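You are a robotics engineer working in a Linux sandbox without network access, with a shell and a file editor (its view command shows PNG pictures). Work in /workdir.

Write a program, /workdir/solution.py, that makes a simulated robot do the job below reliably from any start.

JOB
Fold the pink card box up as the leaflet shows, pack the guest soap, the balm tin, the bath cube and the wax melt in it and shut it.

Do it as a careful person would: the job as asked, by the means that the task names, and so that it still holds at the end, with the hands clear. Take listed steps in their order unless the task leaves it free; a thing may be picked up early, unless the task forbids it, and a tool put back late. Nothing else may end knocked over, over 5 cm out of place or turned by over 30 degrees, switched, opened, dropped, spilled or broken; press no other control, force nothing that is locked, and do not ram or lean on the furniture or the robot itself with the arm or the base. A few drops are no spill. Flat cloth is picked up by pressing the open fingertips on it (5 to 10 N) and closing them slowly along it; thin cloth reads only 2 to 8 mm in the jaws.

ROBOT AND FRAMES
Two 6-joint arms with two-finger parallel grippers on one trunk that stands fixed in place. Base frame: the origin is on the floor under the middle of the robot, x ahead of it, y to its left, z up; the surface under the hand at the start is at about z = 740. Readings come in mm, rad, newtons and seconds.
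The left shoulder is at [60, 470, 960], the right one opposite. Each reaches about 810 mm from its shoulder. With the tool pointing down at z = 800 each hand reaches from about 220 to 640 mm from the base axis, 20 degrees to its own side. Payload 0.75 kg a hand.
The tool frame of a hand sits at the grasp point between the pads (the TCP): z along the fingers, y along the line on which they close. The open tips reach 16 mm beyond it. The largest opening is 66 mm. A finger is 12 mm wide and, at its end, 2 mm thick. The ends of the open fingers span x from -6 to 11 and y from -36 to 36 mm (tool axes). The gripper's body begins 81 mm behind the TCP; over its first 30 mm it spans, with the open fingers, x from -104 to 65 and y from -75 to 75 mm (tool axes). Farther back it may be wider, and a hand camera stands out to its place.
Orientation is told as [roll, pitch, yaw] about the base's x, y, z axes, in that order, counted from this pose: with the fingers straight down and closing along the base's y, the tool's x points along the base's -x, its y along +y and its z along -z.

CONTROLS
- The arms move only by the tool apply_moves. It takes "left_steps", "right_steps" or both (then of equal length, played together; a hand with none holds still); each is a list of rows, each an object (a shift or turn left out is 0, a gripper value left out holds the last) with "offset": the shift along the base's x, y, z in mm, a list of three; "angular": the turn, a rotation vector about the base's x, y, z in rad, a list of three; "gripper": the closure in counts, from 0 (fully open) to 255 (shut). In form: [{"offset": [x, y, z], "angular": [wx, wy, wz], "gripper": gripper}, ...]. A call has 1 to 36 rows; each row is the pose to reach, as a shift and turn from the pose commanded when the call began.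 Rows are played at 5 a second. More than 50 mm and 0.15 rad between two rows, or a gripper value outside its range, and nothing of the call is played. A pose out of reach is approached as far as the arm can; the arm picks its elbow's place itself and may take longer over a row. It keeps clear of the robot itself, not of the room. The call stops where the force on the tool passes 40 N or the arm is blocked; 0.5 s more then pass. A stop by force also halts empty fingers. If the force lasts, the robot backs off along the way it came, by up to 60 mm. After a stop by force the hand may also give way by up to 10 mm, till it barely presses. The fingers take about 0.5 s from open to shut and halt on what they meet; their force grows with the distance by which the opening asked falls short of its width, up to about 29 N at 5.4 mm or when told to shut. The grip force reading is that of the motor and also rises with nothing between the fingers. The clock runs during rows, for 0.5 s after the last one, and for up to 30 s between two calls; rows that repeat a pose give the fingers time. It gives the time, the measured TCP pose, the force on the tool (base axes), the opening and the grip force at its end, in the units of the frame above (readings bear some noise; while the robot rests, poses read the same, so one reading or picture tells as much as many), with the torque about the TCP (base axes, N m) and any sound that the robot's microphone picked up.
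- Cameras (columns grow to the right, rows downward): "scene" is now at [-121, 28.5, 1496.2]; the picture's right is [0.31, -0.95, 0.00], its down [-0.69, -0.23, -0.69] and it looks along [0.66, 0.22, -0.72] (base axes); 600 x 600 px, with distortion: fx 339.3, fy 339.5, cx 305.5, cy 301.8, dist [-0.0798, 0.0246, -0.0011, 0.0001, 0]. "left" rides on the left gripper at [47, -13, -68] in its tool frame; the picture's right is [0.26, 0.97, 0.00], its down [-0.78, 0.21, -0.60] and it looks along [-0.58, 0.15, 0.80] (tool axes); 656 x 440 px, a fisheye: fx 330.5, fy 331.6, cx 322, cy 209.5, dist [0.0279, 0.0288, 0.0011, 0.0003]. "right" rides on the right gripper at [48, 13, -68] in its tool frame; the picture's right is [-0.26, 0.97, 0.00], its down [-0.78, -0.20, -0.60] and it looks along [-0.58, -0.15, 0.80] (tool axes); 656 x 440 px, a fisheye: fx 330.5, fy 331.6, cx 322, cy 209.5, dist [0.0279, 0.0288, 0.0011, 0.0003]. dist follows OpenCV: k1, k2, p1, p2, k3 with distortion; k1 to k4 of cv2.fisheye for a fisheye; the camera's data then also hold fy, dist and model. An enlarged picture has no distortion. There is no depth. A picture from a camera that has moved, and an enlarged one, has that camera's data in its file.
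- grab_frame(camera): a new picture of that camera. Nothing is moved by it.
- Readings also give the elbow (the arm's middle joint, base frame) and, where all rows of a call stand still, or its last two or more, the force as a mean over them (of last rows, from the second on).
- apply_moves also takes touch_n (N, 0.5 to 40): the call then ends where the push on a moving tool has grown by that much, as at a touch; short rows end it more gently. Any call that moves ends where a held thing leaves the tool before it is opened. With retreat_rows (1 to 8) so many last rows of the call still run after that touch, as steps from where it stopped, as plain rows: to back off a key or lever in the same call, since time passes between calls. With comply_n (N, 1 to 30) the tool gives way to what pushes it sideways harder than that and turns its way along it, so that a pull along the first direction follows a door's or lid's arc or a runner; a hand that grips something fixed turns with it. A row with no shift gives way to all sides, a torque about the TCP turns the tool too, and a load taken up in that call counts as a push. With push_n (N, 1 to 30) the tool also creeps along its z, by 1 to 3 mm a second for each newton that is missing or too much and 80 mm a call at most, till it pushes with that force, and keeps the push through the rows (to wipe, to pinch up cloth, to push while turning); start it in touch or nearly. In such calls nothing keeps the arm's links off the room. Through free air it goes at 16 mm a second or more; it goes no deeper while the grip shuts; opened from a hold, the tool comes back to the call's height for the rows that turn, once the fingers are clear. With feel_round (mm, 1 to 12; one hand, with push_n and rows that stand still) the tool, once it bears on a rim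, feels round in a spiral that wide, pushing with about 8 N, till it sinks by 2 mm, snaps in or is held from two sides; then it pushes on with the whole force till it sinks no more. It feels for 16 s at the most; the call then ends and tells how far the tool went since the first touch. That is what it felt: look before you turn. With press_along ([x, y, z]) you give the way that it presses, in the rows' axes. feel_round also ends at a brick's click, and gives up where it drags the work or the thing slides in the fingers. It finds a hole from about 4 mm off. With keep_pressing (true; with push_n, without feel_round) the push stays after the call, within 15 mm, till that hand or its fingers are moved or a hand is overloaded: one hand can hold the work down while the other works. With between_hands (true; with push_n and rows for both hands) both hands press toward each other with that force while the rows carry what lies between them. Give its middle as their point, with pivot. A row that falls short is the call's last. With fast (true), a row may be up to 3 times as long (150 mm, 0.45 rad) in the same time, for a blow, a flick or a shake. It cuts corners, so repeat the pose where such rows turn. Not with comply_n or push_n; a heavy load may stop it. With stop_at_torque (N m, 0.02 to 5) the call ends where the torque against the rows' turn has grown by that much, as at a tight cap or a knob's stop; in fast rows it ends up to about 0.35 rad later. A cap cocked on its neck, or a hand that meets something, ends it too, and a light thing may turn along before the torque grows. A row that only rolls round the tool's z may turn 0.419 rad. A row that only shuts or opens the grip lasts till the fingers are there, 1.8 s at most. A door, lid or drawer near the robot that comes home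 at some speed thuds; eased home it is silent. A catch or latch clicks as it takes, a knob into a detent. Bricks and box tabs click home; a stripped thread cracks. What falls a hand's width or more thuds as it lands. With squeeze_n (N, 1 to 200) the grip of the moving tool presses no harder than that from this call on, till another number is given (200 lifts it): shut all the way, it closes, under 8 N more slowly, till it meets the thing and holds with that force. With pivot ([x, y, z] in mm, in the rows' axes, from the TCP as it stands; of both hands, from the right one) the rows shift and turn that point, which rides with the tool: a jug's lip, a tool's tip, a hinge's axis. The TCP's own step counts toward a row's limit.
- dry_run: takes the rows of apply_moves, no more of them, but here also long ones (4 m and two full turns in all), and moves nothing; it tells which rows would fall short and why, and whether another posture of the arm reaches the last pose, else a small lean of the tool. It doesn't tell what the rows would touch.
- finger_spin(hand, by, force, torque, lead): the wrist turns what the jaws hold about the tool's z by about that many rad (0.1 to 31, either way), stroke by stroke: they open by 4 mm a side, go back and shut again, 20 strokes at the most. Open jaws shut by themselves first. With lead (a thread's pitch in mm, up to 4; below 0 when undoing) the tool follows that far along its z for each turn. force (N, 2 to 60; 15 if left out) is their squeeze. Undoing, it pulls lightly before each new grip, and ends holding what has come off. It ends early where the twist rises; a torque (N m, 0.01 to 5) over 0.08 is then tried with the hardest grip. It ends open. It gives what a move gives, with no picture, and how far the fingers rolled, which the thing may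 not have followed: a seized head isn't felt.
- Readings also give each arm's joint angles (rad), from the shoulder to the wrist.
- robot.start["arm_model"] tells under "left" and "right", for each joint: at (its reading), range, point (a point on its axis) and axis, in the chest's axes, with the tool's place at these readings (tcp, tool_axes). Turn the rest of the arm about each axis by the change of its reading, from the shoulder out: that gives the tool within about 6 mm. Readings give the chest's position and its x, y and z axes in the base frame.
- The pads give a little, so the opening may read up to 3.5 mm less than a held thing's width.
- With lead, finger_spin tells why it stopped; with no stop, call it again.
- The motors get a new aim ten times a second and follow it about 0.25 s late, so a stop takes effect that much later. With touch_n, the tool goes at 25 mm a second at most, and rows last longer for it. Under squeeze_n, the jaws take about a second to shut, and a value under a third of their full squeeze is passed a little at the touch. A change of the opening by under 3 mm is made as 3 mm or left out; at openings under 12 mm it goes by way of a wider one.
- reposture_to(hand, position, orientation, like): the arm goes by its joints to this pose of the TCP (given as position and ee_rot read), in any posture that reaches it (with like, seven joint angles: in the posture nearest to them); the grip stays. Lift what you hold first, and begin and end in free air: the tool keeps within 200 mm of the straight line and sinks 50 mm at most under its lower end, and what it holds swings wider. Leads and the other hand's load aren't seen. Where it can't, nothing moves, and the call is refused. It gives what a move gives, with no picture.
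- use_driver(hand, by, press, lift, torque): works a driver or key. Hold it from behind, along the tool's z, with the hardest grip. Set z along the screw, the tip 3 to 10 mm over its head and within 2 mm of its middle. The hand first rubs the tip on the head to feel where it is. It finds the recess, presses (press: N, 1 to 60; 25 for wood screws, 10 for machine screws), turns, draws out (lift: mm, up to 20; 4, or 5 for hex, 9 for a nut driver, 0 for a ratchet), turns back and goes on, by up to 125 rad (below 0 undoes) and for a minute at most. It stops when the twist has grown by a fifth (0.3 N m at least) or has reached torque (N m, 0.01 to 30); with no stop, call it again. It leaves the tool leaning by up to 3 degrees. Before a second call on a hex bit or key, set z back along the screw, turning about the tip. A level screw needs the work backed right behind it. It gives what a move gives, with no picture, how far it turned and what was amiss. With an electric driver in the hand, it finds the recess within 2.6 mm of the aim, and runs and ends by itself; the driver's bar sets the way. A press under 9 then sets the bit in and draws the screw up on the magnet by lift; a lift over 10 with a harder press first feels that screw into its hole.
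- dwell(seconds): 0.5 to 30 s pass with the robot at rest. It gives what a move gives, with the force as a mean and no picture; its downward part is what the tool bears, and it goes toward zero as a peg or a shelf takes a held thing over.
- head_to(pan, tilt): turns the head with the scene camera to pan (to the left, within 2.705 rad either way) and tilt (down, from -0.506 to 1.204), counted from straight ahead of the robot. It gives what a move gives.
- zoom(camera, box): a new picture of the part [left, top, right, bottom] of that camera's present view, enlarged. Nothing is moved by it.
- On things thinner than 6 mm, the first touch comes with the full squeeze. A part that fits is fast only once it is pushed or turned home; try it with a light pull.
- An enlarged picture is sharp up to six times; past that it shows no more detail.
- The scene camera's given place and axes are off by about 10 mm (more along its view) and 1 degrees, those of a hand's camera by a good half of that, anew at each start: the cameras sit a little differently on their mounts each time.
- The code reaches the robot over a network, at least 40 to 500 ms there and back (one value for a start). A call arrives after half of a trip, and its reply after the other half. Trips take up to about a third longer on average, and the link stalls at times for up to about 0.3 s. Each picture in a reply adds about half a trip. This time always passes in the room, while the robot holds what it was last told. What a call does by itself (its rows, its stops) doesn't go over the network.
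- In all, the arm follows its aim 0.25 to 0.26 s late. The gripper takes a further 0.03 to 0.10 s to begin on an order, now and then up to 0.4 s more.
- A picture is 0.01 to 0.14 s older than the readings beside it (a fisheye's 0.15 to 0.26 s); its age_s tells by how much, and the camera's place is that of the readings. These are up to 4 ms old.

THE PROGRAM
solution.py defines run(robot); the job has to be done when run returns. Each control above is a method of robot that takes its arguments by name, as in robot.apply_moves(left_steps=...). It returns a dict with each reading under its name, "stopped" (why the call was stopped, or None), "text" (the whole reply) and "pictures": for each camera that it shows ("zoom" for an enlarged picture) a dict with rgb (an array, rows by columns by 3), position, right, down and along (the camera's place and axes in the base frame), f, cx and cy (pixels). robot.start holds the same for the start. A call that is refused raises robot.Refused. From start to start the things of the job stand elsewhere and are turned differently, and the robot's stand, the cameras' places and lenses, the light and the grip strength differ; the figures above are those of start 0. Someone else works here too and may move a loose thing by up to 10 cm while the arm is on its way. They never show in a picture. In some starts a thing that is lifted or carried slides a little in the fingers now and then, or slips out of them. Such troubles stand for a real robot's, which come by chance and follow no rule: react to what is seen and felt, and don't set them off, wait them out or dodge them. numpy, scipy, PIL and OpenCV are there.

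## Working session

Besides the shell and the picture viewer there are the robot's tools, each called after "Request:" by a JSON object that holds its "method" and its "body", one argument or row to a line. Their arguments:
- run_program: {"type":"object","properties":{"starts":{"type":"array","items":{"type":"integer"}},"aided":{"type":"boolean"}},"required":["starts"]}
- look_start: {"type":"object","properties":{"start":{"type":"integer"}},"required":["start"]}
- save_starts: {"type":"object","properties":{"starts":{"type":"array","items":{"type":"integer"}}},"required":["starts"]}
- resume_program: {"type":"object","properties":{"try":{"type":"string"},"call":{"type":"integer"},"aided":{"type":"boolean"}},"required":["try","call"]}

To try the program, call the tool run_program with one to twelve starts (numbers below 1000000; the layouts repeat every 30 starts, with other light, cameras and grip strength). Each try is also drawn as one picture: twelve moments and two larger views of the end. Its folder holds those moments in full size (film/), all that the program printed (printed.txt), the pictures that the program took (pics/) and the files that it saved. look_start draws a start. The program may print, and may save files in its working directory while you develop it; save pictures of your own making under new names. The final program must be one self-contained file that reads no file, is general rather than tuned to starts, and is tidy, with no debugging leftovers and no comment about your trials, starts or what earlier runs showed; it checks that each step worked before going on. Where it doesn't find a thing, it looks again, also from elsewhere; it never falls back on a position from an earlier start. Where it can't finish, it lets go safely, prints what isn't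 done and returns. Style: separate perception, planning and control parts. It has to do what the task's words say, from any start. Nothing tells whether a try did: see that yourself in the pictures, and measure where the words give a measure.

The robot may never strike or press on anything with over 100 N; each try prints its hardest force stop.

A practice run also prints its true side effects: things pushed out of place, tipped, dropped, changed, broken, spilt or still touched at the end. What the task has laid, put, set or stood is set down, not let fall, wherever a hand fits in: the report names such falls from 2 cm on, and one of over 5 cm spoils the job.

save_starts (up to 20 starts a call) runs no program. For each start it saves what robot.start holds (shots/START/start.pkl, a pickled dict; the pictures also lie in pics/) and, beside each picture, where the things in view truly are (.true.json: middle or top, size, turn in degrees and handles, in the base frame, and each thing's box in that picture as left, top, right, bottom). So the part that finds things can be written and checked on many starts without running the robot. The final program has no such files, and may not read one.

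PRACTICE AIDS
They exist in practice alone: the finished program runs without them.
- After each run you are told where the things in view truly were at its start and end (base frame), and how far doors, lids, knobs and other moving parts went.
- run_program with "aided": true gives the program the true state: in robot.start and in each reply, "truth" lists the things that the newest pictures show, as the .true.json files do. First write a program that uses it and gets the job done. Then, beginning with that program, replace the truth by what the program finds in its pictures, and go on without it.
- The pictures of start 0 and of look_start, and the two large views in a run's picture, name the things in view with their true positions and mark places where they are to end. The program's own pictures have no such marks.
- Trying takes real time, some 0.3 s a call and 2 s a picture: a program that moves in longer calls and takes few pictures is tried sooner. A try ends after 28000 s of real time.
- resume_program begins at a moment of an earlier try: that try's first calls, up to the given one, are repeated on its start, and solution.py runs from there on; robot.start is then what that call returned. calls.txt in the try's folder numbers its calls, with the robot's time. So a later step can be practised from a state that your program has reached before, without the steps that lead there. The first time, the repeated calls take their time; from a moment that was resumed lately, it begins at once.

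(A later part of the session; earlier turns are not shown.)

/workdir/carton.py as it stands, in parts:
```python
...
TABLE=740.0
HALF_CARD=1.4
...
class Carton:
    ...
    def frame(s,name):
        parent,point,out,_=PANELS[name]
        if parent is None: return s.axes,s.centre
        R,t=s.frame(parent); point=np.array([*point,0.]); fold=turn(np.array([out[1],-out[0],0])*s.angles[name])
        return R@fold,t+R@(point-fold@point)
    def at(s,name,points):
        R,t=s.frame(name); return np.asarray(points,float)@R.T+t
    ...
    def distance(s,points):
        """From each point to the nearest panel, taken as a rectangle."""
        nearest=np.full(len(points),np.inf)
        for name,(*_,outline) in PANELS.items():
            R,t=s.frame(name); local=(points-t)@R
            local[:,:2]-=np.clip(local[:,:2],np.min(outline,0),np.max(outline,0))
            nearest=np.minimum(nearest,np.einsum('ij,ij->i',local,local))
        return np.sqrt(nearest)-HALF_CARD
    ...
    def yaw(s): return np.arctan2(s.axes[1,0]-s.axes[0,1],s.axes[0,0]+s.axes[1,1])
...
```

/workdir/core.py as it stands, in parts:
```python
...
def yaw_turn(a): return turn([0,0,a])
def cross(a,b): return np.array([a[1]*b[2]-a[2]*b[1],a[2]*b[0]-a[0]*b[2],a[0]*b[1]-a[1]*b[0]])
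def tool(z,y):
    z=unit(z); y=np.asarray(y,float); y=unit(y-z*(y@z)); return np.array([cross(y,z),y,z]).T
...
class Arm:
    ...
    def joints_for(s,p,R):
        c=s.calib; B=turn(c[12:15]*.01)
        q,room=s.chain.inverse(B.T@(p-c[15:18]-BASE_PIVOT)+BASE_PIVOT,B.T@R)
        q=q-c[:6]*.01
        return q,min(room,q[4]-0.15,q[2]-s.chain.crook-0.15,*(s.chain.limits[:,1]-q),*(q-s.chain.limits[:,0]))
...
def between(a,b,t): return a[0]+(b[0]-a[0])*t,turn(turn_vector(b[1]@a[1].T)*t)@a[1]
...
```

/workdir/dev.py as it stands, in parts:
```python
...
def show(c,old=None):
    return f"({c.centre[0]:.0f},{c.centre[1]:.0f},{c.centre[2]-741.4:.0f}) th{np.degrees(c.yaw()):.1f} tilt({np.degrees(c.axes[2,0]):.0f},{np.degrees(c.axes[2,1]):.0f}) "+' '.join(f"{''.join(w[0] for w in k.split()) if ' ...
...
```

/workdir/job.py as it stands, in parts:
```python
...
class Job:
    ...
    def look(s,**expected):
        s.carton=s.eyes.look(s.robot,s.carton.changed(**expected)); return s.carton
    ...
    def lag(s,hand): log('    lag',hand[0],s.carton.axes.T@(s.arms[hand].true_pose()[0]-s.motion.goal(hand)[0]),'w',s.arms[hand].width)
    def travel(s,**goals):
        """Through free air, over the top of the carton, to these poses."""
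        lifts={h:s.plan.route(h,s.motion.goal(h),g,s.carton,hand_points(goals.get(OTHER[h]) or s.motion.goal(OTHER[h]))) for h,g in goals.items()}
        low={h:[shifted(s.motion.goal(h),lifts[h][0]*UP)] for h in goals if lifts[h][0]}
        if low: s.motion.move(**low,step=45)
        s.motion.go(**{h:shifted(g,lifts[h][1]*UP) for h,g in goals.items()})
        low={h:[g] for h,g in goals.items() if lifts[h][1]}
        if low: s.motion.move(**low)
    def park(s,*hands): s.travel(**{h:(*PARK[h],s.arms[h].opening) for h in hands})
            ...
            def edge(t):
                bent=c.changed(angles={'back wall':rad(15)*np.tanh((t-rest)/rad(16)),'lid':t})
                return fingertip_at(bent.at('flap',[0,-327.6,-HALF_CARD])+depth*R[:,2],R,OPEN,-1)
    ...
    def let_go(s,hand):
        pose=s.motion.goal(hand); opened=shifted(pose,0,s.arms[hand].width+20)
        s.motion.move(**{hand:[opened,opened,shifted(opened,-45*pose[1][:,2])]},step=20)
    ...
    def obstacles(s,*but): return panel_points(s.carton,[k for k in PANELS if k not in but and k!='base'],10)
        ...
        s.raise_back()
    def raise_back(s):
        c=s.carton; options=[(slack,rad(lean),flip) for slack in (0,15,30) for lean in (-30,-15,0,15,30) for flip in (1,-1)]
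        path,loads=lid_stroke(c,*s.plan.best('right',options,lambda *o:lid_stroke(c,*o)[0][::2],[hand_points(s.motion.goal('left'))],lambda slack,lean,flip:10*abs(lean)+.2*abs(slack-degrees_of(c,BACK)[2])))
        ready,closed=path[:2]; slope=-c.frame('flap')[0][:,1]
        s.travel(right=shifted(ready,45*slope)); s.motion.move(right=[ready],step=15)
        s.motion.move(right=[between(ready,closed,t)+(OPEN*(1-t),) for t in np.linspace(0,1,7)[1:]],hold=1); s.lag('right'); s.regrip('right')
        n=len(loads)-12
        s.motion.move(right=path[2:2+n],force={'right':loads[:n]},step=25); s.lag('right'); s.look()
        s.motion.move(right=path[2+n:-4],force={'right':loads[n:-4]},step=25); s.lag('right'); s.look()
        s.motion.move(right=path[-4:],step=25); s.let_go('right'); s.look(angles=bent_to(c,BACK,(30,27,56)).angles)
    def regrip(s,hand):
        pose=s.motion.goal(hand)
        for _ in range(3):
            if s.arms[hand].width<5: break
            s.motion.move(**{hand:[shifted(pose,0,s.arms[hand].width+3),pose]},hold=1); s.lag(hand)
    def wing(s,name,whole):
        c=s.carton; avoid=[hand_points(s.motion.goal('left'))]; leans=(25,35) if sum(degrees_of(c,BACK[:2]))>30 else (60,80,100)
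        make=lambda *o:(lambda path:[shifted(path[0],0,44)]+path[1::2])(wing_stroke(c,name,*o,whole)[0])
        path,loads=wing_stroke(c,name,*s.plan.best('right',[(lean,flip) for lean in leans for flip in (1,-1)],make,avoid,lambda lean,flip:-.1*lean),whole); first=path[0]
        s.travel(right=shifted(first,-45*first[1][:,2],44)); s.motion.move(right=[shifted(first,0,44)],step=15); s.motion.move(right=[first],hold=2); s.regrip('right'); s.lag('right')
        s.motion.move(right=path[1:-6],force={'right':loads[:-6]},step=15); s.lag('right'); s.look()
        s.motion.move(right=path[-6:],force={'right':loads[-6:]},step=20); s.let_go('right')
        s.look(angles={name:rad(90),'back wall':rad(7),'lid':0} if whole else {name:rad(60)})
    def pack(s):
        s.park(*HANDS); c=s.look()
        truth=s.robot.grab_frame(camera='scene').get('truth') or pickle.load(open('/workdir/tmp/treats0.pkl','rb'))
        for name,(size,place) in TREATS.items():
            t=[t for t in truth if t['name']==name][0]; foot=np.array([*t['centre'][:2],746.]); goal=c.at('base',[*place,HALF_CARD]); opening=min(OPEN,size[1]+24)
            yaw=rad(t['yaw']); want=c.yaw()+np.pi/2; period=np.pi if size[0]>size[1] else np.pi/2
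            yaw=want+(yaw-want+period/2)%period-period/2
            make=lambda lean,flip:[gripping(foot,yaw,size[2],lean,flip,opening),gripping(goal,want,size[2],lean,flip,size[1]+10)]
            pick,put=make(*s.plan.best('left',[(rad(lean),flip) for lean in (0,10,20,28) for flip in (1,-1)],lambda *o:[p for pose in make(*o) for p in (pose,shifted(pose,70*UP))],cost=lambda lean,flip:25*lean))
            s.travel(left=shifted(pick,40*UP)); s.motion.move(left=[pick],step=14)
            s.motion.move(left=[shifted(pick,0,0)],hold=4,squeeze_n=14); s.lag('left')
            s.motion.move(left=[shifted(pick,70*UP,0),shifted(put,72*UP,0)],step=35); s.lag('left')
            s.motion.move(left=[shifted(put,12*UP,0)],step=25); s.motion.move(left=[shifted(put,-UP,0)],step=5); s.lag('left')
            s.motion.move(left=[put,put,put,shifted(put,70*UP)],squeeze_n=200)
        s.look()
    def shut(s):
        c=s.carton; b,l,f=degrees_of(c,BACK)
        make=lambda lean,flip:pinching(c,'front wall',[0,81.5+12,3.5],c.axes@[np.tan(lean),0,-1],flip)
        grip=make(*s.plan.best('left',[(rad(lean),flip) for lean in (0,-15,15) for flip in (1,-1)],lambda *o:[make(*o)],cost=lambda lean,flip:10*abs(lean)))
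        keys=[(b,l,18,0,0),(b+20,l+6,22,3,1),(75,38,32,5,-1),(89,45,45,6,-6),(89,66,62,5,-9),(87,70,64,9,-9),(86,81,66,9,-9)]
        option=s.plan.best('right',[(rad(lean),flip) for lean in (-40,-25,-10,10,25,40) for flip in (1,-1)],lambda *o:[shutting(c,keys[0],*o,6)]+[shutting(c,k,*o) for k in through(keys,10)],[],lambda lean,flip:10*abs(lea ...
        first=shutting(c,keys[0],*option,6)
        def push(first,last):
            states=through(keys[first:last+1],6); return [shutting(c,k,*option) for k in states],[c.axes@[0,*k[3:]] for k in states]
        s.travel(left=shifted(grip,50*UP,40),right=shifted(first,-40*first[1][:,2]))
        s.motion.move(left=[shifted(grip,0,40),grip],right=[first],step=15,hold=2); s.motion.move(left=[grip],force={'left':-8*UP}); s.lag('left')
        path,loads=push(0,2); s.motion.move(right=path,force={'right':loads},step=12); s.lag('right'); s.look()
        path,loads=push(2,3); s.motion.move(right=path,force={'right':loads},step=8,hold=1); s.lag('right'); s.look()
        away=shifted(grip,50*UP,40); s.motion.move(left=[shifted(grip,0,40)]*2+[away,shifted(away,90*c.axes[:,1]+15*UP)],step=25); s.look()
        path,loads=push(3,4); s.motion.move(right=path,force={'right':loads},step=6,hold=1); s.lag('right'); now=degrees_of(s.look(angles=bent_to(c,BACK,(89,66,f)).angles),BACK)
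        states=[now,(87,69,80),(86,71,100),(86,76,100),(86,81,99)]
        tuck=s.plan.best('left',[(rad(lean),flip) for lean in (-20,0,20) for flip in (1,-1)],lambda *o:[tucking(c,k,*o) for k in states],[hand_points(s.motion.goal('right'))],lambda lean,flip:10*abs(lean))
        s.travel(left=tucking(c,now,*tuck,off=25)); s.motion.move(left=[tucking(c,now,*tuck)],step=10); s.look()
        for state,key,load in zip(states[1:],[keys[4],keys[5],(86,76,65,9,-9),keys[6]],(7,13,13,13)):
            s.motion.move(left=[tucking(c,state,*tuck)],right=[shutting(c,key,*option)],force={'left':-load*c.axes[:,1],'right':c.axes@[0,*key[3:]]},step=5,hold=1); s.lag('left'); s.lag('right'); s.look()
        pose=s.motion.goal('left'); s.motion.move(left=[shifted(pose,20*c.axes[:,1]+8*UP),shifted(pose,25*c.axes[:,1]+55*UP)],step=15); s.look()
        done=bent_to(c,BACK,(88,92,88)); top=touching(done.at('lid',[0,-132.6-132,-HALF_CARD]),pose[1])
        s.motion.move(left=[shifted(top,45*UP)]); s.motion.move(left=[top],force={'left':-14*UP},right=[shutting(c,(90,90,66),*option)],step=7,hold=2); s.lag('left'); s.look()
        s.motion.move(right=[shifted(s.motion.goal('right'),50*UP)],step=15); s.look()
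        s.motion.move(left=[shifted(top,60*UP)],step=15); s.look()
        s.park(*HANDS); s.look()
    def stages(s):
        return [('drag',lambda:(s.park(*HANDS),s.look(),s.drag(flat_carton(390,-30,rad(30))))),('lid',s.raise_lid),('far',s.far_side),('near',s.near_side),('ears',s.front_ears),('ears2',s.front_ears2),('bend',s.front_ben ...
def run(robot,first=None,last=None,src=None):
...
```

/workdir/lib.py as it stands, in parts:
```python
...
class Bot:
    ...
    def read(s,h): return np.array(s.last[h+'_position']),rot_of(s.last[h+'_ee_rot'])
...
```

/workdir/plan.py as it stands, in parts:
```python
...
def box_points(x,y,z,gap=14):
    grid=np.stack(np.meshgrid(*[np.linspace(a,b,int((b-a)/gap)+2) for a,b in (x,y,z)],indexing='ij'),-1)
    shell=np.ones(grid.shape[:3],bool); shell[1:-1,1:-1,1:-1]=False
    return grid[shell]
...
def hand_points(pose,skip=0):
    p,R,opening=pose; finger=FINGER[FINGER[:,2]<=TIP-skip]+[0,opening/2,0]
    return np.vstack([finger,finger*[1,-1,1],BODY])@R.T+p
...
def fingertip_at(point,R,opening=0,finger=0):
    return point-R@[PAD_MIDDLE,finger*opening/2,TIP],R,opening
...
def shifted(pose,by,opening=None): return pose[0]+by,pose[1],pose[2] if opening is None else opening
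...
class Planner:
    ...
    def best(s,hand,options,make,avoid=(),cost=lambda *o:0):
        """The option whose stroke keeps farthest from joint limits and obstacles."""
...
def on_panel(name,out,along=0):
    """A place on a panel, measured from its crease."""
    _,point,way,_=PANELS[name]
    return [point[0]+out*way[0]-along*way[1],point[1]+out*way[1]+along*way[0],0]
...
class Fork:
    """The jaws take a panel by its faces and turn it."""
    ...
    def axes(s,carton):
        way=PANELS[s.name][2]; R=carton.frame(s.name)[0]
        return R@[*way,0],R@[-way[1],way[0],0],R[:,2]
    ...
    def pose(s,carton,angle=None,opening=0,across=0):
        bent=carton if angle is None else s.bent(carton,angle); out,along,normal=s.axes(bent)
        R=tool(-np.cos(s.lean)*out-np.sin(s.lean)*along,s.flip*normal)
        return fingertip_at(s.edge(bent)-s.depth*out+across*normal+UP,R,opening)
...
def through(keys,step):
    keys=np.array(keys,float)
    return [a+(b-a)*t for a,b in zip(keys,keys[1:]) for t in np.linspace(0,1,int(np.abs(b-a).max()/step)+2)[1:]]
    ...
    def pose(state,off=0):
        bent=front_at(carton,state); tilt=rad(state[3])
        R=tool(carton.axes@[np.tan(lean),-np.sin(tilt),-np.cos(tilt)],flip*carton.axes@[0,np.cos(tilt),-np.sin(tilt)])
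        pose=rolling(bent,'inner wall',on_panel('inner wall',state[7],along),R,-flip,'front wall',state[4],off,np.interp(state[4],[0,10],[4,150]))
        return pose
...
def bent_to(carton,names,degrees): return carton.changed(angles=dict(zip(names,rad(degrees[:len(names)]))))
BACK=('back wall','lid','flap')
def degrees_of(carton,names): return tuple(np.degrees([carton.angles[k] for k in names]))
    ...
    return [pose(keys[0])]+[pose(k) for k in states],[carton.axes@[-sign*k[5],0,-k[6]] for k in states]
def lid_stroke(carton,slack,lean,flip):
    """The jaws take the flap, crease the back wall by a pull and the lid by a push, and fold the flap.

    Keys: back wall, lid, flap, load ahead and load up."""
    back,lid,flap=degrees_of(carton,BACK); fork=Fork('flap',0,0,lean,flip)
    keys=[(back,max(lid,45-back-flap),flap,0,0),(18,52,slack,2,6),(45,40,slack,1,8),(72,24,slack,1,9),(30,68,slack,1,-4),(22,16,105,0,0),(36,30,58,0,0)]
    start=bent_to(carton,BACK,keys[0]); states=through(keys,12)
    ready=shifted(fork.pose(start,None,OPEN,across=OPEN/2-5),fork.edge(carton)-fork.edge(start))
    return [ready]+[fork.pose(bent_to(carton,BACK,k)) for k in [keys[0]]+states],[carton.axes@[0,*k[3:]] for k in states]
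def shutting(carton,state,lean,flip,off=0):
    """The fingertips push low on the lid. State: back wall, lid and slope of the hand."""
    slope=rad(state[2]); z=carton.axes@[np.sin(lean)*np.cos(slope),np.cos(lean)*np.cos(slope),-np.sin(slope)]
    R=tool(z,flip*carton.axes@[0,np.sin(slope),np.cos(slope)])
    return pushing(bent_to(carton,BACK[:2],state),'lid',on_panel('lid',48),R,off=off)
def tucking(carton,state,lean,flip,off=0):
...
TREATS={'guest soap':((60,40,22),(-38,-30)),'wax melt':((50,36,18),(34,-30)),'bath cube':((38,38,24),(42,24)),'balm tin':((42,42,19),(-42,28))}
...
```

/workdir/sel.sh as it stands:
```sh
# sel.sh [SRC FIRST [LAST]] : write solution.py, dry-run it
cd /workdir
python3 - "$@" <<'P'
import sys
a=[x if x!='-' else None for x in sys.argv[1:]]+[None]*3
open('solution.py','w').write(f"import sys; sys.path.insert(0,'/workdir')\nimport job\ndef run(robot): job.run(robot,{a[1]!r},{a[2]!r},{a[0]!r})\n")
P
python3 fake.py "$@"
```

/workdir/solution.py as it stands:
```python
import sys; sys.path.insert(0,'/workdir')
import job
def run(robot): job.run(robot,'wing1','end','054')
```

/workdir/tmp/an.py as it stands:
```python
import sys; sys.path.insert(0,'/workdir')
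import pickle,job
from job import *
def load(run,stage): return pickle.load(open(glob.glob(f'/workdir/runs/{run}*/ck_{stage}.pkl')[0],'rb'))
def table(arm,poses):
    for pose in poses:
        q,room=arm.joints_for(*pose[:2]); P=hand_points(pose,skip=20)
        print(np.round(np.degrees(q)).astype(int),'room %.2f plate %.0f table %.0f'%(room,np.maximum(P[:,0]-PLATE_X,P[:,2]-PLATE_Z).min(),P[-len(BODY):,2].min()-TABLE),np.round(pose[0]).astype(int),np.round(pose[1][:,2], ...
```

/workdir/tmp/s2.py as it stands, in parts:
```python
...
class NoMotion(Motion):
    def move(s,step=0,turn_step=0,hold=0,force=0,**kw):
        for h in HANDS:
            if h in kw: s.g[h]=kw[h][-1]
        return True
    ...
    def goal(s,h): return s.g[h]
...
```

View /workdir/tmp/a.png

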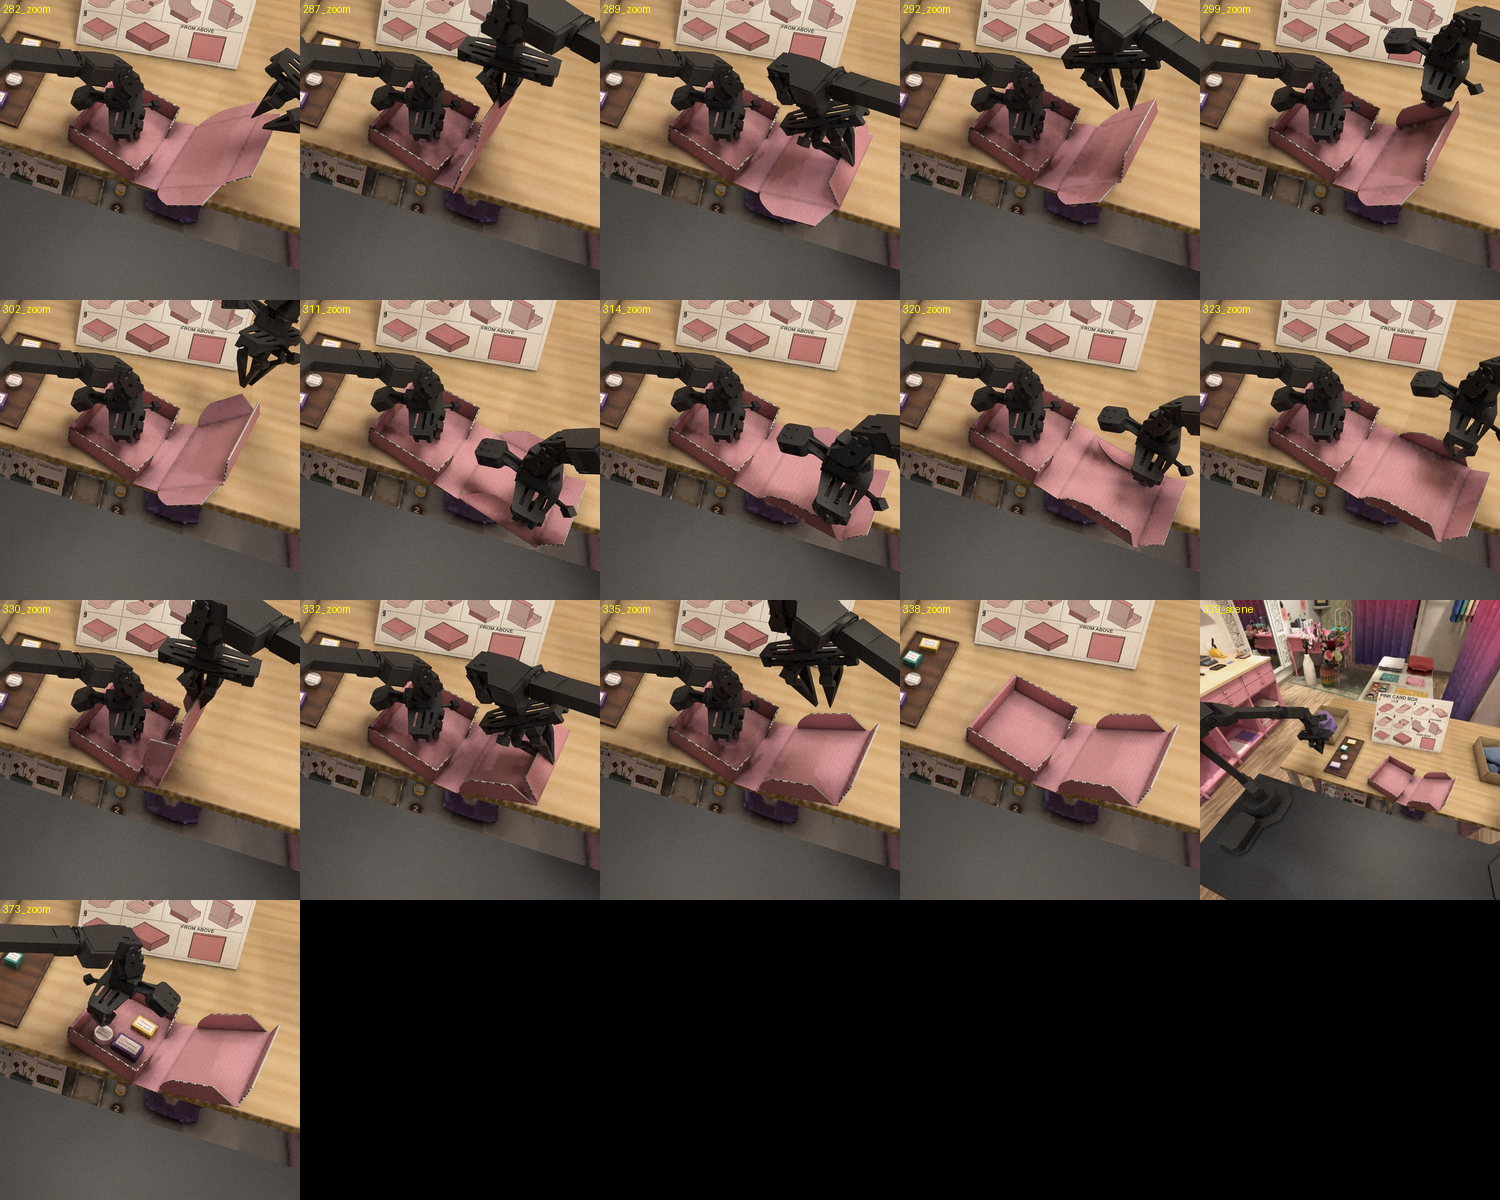

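```bash
cd /workdir; ls runs/056_start0 runs/056_start0/film; sed -n '305,316p' runs/056_start0/calls.txt | cut -c1-300; python3 - <<'E'
import pickle
T=pickle.load(open('/workdir/tmp/treats0.pkl','rb'))
for t in T:
    if 'box' not in t['name']: print(t)
E
cat > tmp/d1.py <<'E'
import sys; sys.path.insert(0,'/workdir/tmp')
from an import *
s=load('056','shut')
c=s.carton; print(show(c)); b,l,f=degrees_of(c,BACK)
keys=[(b,l,18,0,0),(b+20,l+6,22,3,1),(75,38,32,5,-1),(89,45,45,6,-6),(89,66,62,5,-9),(87,70,64,9,-9),(86,81,66,9,-9)]
for lean in (-25,):
  for flip in (1,):
    print(lean,flip); table(s.arms['right'],[shutting(c,k,rad(lean),flip,6) for k in keys[:5]])
E
python3 tmp/d1.py
```

```text
runs/056_start0:
calls.txt
ck_pack.pkl
ck_pull2.pkl
ck_shut.pkl
ck_wing1.pkl
ck_wing2.pkl
ck_wing3.pkl
film
film.png
log.txt
pics
printed.txt
solution.py

runs/056_start0/film:
00_438s.png
01_462s.png
02_462s.png
03_490s.png
04_519s.png
05_519s.png
06_541s.png
07_541s.png
08_570s.png
09_601s.png
10_601s.png
11_609s.png
305 571.7 s apply_moves
306 573.6 s apply_moves
307 576.6 s apply_moves
308 577.5 s apply_moves
309 578.8 s apply_moves
310 582.8 s apply_moves
311 586.0 s apply_moves
312 587.3 s apply_moves
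313 588.6 s apply_moves
314 590.7 s apply_moves
315 591.7 s apply_moves
316 597.3 s apply_moves
{'name': 'guest soap', 'centre': [393.0, 302.0, 757.0], 'size': [60.0, 40.0, 22.0], 'yaw': -89.0, 'tilt': 0, 'foot_top_z': [746.0, 768.0], 'box': [258, 321, 284, 341]}
{'name': 'balm tin', 'centre': [460.0, 276.0, 755.0], 'size': [42.0, 42.0, 19.0], 'yaw': -93.0, 'tilt': 0, 'foot_top_z': [746.0, 765.0], 'box': [281, 309, 296, 324]}
{'name': 'bath cube', 'centre': [528.0, 303.0, 758.0], 'size': [38.0, 38.0, 24.0], 'yaw': -100.0, 'tilt': 0, 'foot_top_z': [746.0, 770.0], 'box': [280, 289, 297, 305]}
{'name': 'wax melt', 'centre': [594.0, 279.0, 755.0], 'size': [50.0, 36.0, 18.0], 'yaw': -87.0, 'tilt': 0, 'foot_top_z': [746.0, 764.0], 'box': [294, 278, 312, 292]}
{'name': 'treat tray', 'centre': [492.0, 281.0, 745.0], 'size': [130.0, 300.0, 11.0], 'yaw': -93.0, 'tilt': 0, 'foot_top_z': [740.0, 751.0], 'box': [247, 272, 329, 358]}
(408,-3,0) th-19.9 tilt(0,0) fw=90 wt=81 iw=98 bw=25 lid=14 flap=50 fs=89 ffe=90 fbe=82 fw=91 ns=89 nfe=90 nbe=83 nw=86
-25 1
[ 17  43 122  98  69 -67] room 0.47 plate 115 table -6 [ 352 -182  785] [-0.1  0.9 -0.3]
[ 21  35 121  97  63 -55] room 0.61 plate 124 table 38 [ 361 -156  822] [-0.1  0.9 -0.4]
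[ 31  31 110  88  49 -29] room 0.68 plate 144 table 80 [382 -96 847] [-0.1  0.8 -0.5]
[ 37  31 100  67  41   1] room 0.56 plate 153 table 102 [392 -67 845] [-0.1  0.7 -0.7]
[43 34 88 34 43 39] room 0.60 plate 156 table 125 [396 -51 835] [-0.   0.5 -0.9]
```

```bash
cd /workdir; python3 - <<'E'
from PIL import Image
import glob
ims=[Image.open(f'shots/{n}/pics/000_scene.png').crop((60,170,600,440)) for n in (0,1,2,3,4,5,6,7,9,10,11,12)]
W=Image.new('RGB',(540*3,270*4))
for i,m in enumerate(ims): W.paste(m,(540*(i%3),270*(i//3)))
W.save('tmp/a.png')
E
```

```text
(no output)
```

View /workdir/tmp/a.png

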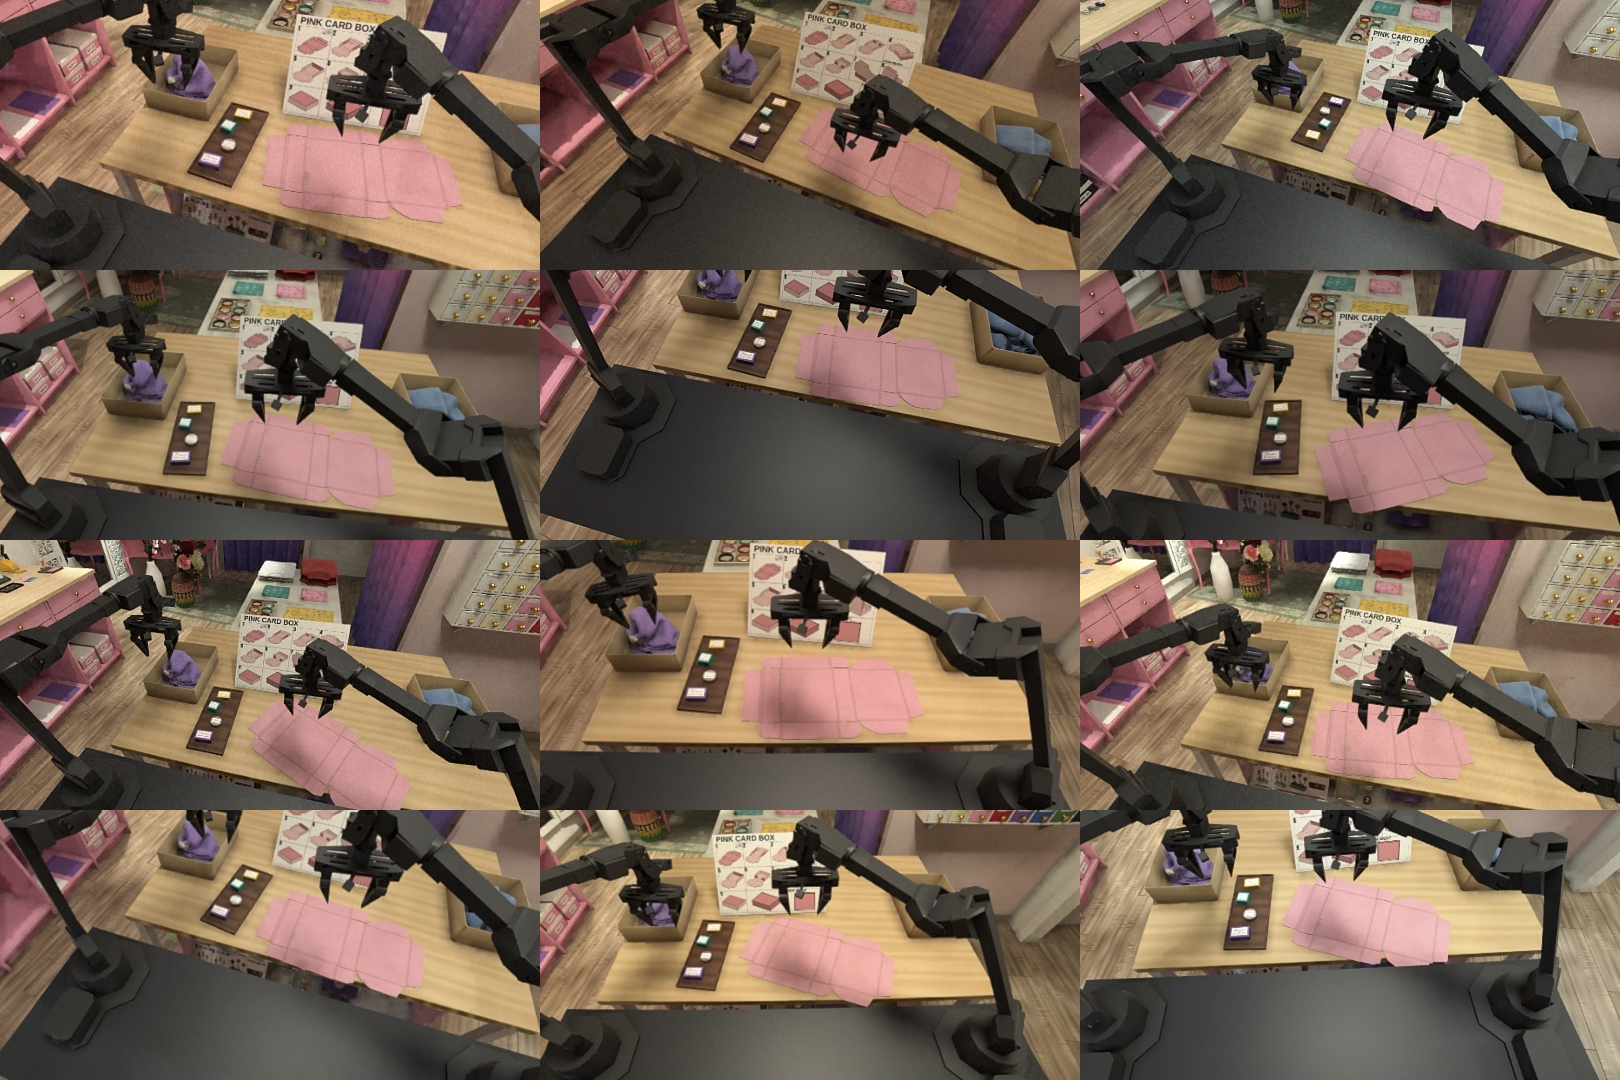

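```bash
cd /workdir; cat cam.py; python3 - <<'E'
s=open('plan.py').read()
a=s.index('def lid_stroke'); b=s.index('def shutting')
s=s[:a]+'''def lid_stroke(carton,slack,lean,flip,with_flap):
    """The jaws take the flap, fold it, and crease the lid and the back wall by a pull.

    Keys: back wall, lid, flap, load ahead and load up."""
    back,lid,flap=degrees_of(carton,BACK); fork=Fork('flap',0,0,lean,flip)
    keys=[(back,max(lid,45-back-flap),flap,0,0)]+[(12,16,108,0,0),(14,36,50,0,1)]*with_flap
    keys+=[(18,52,slack,2,6),(45,42,slack,1,9),(84,24,slack,2,11),(84,24,slack,2,11),(52,28,slack+10*with_flap,0,0)]
    start=bent_to(carton,BACK,keys[0]); states=through(keys,12)
    ready=shifted(fork.pose(start,None,OPEN,across=OPEN/2-5),fork.edge(carton)-fork.edge(start))
    return [ready]+[fork.pose(bent_to(carton,BACK,k)) for k in [keys[0]]+states],[carton.axes@[0,*k[3:]] for k in states]
'''+s[b:]
s=s.replace("""    R=tool(z,flip*carton.axes@[0,np.sin(slope),np.cos(slope)])
""","""    R=tool(z,carton.axes@[0,np.sin(slope),np.cos(slope)])@yaw_turn(roll)
""").replace("def shutting(carton,state,lean,flip,off=0)","def shutting(carton,state,lean,roll,off=0)")
a=s.index('TREATS=')
s=s[:a]+'''TREATS={'guest soap':((60,40,22),(-40,-33)),'balm tin':((42,42,19),(40,-30)),'bath cube':((38,38,24),(40,27)),'wax melt':((50,36,18),(-40,27))}
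def gripping(foot,yaw,height,lean,flip,opening):
    """On a treat that stands on this point, with the wrist leaning toward the yaw and the jaws closing across it."""
    along=np.array([np.cos(yaw),np.sin(yaw),0]); R=tool(-np.tan(lean)*along-UP,flip*cross(along,UP))
    return fingertip_at(foot+(0.3*height+7*np.sin(lean))*UP,R,opening)
'''
open('plan.py','w').write(s)
s=open('job.py').read()
a=s.index('    def raise_back'); b=s.index('    def regrip')
s=s[:a]+'''    def raise_back(s,with_flap=False):
        c=s.carton; options=[(slack,rad(lean),flip,with_flap) for slack in (0,10,20,30) for lean in (-30,-15,0,15,30) for flip in (1,-1)]
        path,loads=lid_stroke(c,*s.plan.best('right',options,lambda *o:lid_stroke(c,*o)[0][::2],[hand_points(s.motion.goal('left'))],lambda slack,lean,flip,_:10*abs(lean)+.4*abs(slack-30*with_flap)))
        ready,closed=path[:2]; slope=-c.frame('flap')[0][:,1]
        s.travel(right=shifted(ready,45*slope)); s.motion.move(right=[ready],step=15)
        s.motion.move(right=[between(ready,closed,t)+(OPEN*(1-t),) for t in np.linspace(0,1,7)[1:]],hold=1); s.lag('right'); s.regrip('right')
        s.motion.move(right=path[2:-3],force={'right':loads[:-3]},step=25); s.lag('right'); s.look()
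        s.motion.move(right=path[-3:],force={'right':loads[-3:]},step=25); s.let_go('right'); s.look(angles=bent_to(c,BACK,(46,27,45*with_flap)).angles)
'''+s[b:]
a=s.index('    def pack'); b=s.index('    def shut')
s=s[:a]+'''    def pack(s):
        s.plan.fixed=box_points((470,720),(400,620),(740,860))
        s.park('right'); s.look(); s.park('left'); c=s.look()
        truth=s.robot.grab_frame(camera='scene').get('truth') or pickle.load(open('/workdir/tmp/treats0.pkl','rb'))
        for name,(size,place) in TREATS.items():
            t=[t for t in truth if t['name']==name][0]; foot=np.array([*t['centre'][:2],746.]); goal=c.at('base',[*place,HALF_CARD])
            def make(quarter,side,lean,flip):
                width=size[1-quarter%2]
                return [gripping(foot,rad(t['yaw']+90*quarter),size[2],lean,flip,min(OPEN,width+24)),gripping(goal,c.yaw()+rad(side),size[2],lean,flip,width+10)]
            options=[(q,side,rad(lean),flip) for q in range(4) if size[1-q%2]<52 for side in (90,180) for lean in (0,10,20) for flip in (1,-1)]
            pick,put=make(*s.plan.best('left',options,lambda *o:[p for pose in make(*o) for p in (pose,shifted(pose,70*UP))],[s.obstacles()],cost=lambda q,side,lean,flip:25*lean+size[1-q%2]/2))
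            s.travel(left=shifted(pick,40*UP)); s.motion.move(left=[pick],step=14); s.lag('left')
            s.motion.move(left=[shifted(pick,0,0)],hold=4,squeeze_n=14); s.lag('left')
            s.motion.move(left=[shifted(pick,75*UP,0)],step=35); s.motion.go(left=shifted(put,75*UP,0)); s.lag('left')
            s.motion.move(left=[shifted(put,12*UP,0)],step=25); s.motion.move(left=[shifted(put,-UP,0)],step=5); s.lag('left')
            s.motion.move(left=[put,put,put,shifted(put,70*UP)],squeeze_n=200)
        s.look()
'''+s[b:]
s=s.replace("keys=[(b,l,18,0,0),(b+20,l+6,22,3,1),(75,38,32,5,-1),","keys=[(b,l,22,0,0),(b+15,l+6,26,3,0),(75,38,32,5,-1),")
s=s.replace("[(rad(lean),flip) for lean in (-40,-25,-10,10,25,40) for flip in (1,-1)],lambda *o:[shutting(c,keys[0],*o,6)]+[shutting(c,k,*o) for k in through(keys,10)],[],lambda lean,flip:10*abs(lean))","[(rad(lean),rad(roll)) for lean in (-40,-25,-10,10,25) for roll in (0,180)],lambda *o:[shutting(c,keys[0],*o,6)]+[shutting(c,k,*o) for k in through(keys,10)],[],lambda lean,flip:10*abs(lean))")
s=s.replace("('wing1',lambda:(s.raise_back(),s.wing('far wing',False)))","('wing1',lambda:s.wing('far wing',False))").replace("('pull2',s.raise_back)","('pull2',lambda:s.raise_back(True))")
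open('job.py','w').write(s)
E
sh sel.sh 054 wing1 end
cat > tmp/d1.py <<'E'
import sys; sys.path.insert(0,'/workdir/tmp')
from an import *
s=pickle.load(open('/workdir/tmp/ck_shut.pkl','rb'))
c=s.carton; print(show(c)); b,l,f=degrees_of(c,BACK)
keys=[(b,l,22,0,0),(b+15,l+6,26,3,0),(75,38,32,5,-1),(89,45,45,6,-6),(89,66,62,5,-9),(87,70,64,9,-9),(86,81,66,9,-9)]
for k in keys:
    p=shutting(c,k,rad(-10),0); print(k,bent_to(c,BACK[:2],k).distance(hand_points(p,20)).min())
E
python3 tmp/d1.py
```

```text
import numpy as np, cv2, json
from PIL import Image
def load(path):
    d=json.load(open(path+'.json')); d={k:(np.array(v) if isinstance(v,list) else v) for k,v in d.items()}
    d['rgb']=np.array(Image.open(path+'.png').convert('RGB')); return d
def project(pic,P,R=None,t=None):
    P=np.asarray(P,float)
    if R is None: R=np.array([pic['right'],pic['down'],pic['along']]).T; t=pic['position']
    q=(P-t)@R
    fx=pic['f']; fy=pic.get('fy',fx); m=pic.get('model'); k=pic.get('dist')
    if m=='fisheye':
        r=np.hypot(q[...,0],q[...,1])+1e-12; th=np.arctan2(r,q[...,2]); t2=th*th
        s=th*(1+t2*(k[0]+t2*(k[1]+t2*(k[2]+t2*k[3]))))/r
        x,y=q[...,0]*s,q[...,1]*s
    else:
        x,y=q[...,0]/q[...,2],q[...,1]/q[...,2]
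        if m=='radial':
            r2=x*x+y*y; s=1+r2*(k[0]+r2*(k[1]+r2*k[4]))
            x,y=x*s+2*k[2]*x*y+k[3]*(r2+2*x*x), y*s+k[2]*(r2+2*y*y)+2*k[3]*x*y
    return np.stack([fx*x+pic['cx'],fy*y+pic['cy']],-1)
== wing1 at call 237
  plan right [35, 1] margin 30
== wing2 at call 249
  plan right [25, -1] margin 15
== wing3 at call 263
  plan right [100, 1] margin 30
== pull2 at call 275
  plan right [0.0, -0.26, 1.0, 1.0] margin -39
fake done
(410,-4,0) th-20.8 tilt(0,0) fw=90 wt=81 iw=98 bw=30 lid=27 flap=56 fs=89 ffe=90 fbe=84 fw=90 ns=90 nfe=90 nbe=84 nw=90
(np.float64(29.999999999999996), np.float64(27.0), 22, 0, 0) 2.2341105644159986
(np.float64(45.0), np.float64(33.0), 26, 3, 0) 11.98236713147676
(75, 38, 32, 5, -1) 20.872549728910094
(89, 45, 45, 6, -6) 22.748437428827195
(89, 66, 62, 5, -9) 23.020057922203467
(87, 70, 64, 9, -9) 23.076881715549142
(86, 81, 66, 9, -9) 21.476184225723273Traceback (most recent call last):
  File "/workdir/fake.py", line 31, in <module>
    try: job.run(f,a[1],a[2],a[0])
         ~~~~~~~^^^^^^^^^^^^^^^^^^
  File "/workdir/job.py", line 252, in run
    f()
    ~^^
  File "/workdir/job.py", line 237, in <lambda>
    return [('drag',lambda:(s.park(*HANDS),s.look(),s.drag(flat_carton(390,-30,rad(30))))),('lid',s.raise_lid),('far',s.far_side),('near',s.near_side),('ears',s.front_ears),('ears2',s.front_ears2),('bend',s.front_bend),('roll',s.front_roll),('lock',s.lock),('station',s.station),('backears',s.back_ears),('pull',s.pull_back),('wing1',lambda:s.wing('far wing',False)),('wing2',lambda:s.wing('near wing',True)),('wing3',lambda:s.wing('far wing',True)),('pull2',lambda:s.raise_back(True)),('pack',s.pack),('shut',s.shut)]
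                                                                                                                                                                                                                                                                                                                                                                                                                                                                                  ~~~~~~~~~~~~^^^^^^
  File "/workdir/job.py", line 174, in raise_back
    path,loads=lid_stroke(c,*s.plan.best('right',options,lambda *o:lid_stroke(c,*o)[0][::2],[hand_points(s.motion.goal('left'))],lambda slack,lean,flip,_:10*abs(lean)+.4*abs(slack-30*with_flap)))
                             ~~~~~~~~~~~^^^^^^^^^^^^^^^^^^^^^^^^^^^^^^^^^^^^^^^^^^^^^^^^^^^^^^^^^^^^^^^^^^^^^^^^^^^^^^^^^^^^^^^^^^^^^^^^^^^^^^^^^^^^^^^^^^^^^^^^^^^^^^^^^^^^^^^^^^^^^^^^^^^^^^^^^^
  File "/workdir/plan.py", line 62, in best
    if top+cost(*chosen)<-3: raise Unreachable(hand)
                             ^^^^^^^^^^^^^^^^^^^^^^^
core.Unreachable: right
```

```bash
cd /workdir; cat > tmp/d1.py <<'E'
import sys; sys.path.insert(0,'/workdir/tmp')
from an import *
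s=pickle.load(open('/workdir/tmp/ck_pull2.pkl','rb'))
c=s.carton; print(show(c))
p=lid_stroke(c,20,rad(0),1,True)[0]; table(s.arms['right'],p[::2])
from scipy.spatial import cKDTree
t=cKDTree(hand_points(s.motion.goal('left'))); print([int(t.query(hand_points(x))[0].min()) for x in p[::2]])
E
python3 tmp/d1.py
```

```text
(410,-4,0) th-20.8 tilt(0,0) fw=90 wt=81 iw=98 bw=7 flap=2 fs=89 ffe=90 fbe=84 fw=90 ns=90 nfe=90 nbe=84 nw=90
[ 15  20 151 120  40 -79] room 0.47 plate 42 table 42 [ 307 -280  782] [ 0.3  0.7 -0.7]
[ 26  -2 141  62  26  -4] room 0.30 plate 70 table 151 [ 319 -249  872] [ 0.2  0.5 -0.8]
[ 35   2 129  15  37  47] room 0.50 plate 81 table 184 [ 320 -247  870] [ 0.1  0.2 -1. ]
[ 42  12 115  -1  58  65] room 0.86 plate 83 table 183 [ 321 -243  864] [-0.  -0.1 -1. ]
[ 46  25 100  -8  78  71] room 0.79 plate 91 table 151 [ 323 -240  855] [-0.2 -0.4 -0.9]
[ 49  39  86 -13  98  74] room 0.48 plate 99 table 101 [ 324 -237  843] [-0.3 -0.7 -0.7]
[ 48  29  93 -10  88  72] room 0.66 plate 96 table 153 [ 327 -230  867] [-0.2 -0.5 -0.9]
[46 19 99 -5 77 70] room 0.85 plate 101 table 199 [ 330 -221  889] [-0.1 -0.3 -1. ]
[ 45  14 101  -1  70  67] room 0.96 plate 124 table 227 [ 337 -203  910] [-0.  -0.1 -1. ]
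[45 14 98  1 68 66] room 0.98 plate 137 table 248 [ 347 -176  928] [ 0.  0. -1.]
[49 27 74 -2 89 71] room 0.63 plate 158 table 265 [ 362 -137  949] [-0.1 -0.2 -1. ]
[ 52  48  37  -6 116  71] room 0.17 plate 168 table 263 [378 -94 961] [-0.1 -0.4 -0.9]
[ 54  64  11 -10 136  69] room -0.52 plate 171 table 246 [395 -49 963] [-0.2 -0.5 -0.8]
[ 55  66  11 -12 139  69] room -0.77 plate 176 table 233 [404 -27 959] [-0.2 -0.6 -0.8]
[ 52  54  26  -7 124  70] room 0.02 plate 169 table 260 [378 -94 964] [-0.2 -0.4 -0.9]
[192, 180, 170, 126, 87, 53, 73, 99, 122, 121, 75, 34, 23, 6, 30]
```

```bash
cd /workdir; python3 - <<'E'
s=open('plan.py').read()
s=s.replace("""    keys=[(back,max(lid,45-back-flap),flap,0,0)]+[(12,16,108,0,0),(14,36,50,0,1)]*with_flap
    keys+=[(18,52,slack,2,6),(45,42,slack,1,9),(84,24,slack,2,11),(84,24,slack,2,11),(52,28,slack+10*with_flap,0,0)]
""","""    keys=[(back,max(lid,45-back-flap),flap,0,0),(18,52,slack,2,6),(45,40,slack,1,8),(72,24,slack,1,9)]
    keys+=[(30,68,slack,1,-4),(22,16,105,0,0),(36,30,58,0,0)] if with_flap else [(32,28,slack,0,0)]
""")
s=s.replace("on_panel('lid',48),R,off=off)","on_panel('lid',54,-45*lean),R,off=off)")
open('plan.py','w').write(s)
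s=open('job.py').read()
s=s.replace("keys=[(b,l,22,0,0),(b+15,l+6,26,3,0),(75,38,32,5,-1),","keys=[(b,l,24,0,0),(b+10,l+14,26,5,1),(75,38,34,5,-1),")
s=s.replace("[(rad(lean),rad(roll)) for lean in (-40,-25,-10,10,25) for roll in (0,180)],lambda *o:[shutting(c,keys[0],*o,6)]+[shutting(c,k,*o) for k in through(keys,10)],[],lambda lean,flip:10*abs(lean))",
 "[(rad(lean),rad(roll)) for lean in (-75,-60,-45,-30,-15) for roll in range(0,360,30)],lambda *o:[shutting(c,keys[0],*o,6)]+[shutting(c,k,*o) for k in through(keys,15)],[],lambda *o:10*abs(o[0])-3*min(12,c.distance(hand_points(shutting(c,keys[0],*o,6),30)).min()))")
s=s.replace("('pack',s.pack),('shut',s.shut)]","('pack',lambda:(s.park('right'),s.look(),s.park('left'),s.look())),('shut',s.shut)]")
s=s.replace("lambda slack,lean,flip,_:10*abs(lean)+.4*abs(slack-30*with_flap)","lambda slack,lean,flip,_:10*abs(lean)+.2*abs(slack-degrees_of(c,BACK)[2])")
open('job.py','w').write(s)
E
sh sel.sh 056 pack end 2>&1 | cut -c1-200;  sh sel.sh 056 shut end 2>&1 | cut -c1-200
cat > tmp/d1.py <<'E'
import sys; sys.path.insert(0,'/workdir/tmp')
from an import *
s=load('056','shut')
c=s.carton; print(show(c)); b,l,f=degrees_of(c,BACK)
for lean in (-75,-60,-45,-30):
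  out=[]
  for roll in range(0,360,30):
    p=shutting(c,(b,l,24),rad(lean),rad(roll),6); P=hand_points(p,30)
    out.append('%d/%d/%d'%(c.distance(P).min(),P[:,2].min()-TABLE,100*s.arms['right'].joints_for(*p[:2])[1]))
  print(lean,*out)
E
python3 tmp/d1.py
```

```text
== pack at call 287
== shut at call 292
  plan left [0.0, 1.0] margin 30
  plan right [-0.26, 4.71] margin 30
  plan left [0.0, 1.0] margin 30
  !! room left 0.09 [ 27.8  33.2  77.1  52.6  71.2 164.8]
== end at call 329
fake done
== shut at call 323
  plan left [0.0, 1.0] margin 30
  plan right [-0.26, 4.71] margin 22
  plan left [0.0, 1.0] margin 30
  !! room left 0.1 [ 27.7  32.5  78.4  52.8  70.8 164.4]
== end at call 360
fake done
(408,-3,0) th-19.9 tilt(0,0) fw=90 wt=81 iw=98 bw=25 lid=14 flap=50 fs=89 ffe=90 fbe=82 fw=91 ns=89 nfe=90 nbe=83 nw=86
-75 4/-2/14 2/-30/13 3/-38/13 4/-31/14 4/-10/14 4/-6/15 4/0/15 4/0/-8 3/-4/14 4/1/15 4/-6/13 5/-8/13
-60 5/-3/27 2/-27/27 0/-40/27 0/-32/28 0/-13/27 -1/-9/27 2/-1/29 2/3/0 4/-6/27 5/0/28 -1/-4/27 0/-10/26
-45 0/-1/39 1/-18/39 0/-37/38 -1/-31/39 -1/-13/39 -1/-5/39 -1/0/40 0/8/13 0/-1/19 1/2/39 3/3/38 -1/-7/38
-30 -1/3/49 0/-8/48 0/-31/48 -1/-26/49 0/-15/49 0/-1/48 0/5/50 0/8/35 1/3/-2 0/7/49 0/11/48 -1/-2/48
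```

```bash
cd /workdir; sh sel.sh 056 pack end >/dev/null 2>&1; cat solution.py
```

```text
import sys; sys.path.insert(0,'/workdir')
import job
def run(robot): job.run(robot,'pack','end','056')
```

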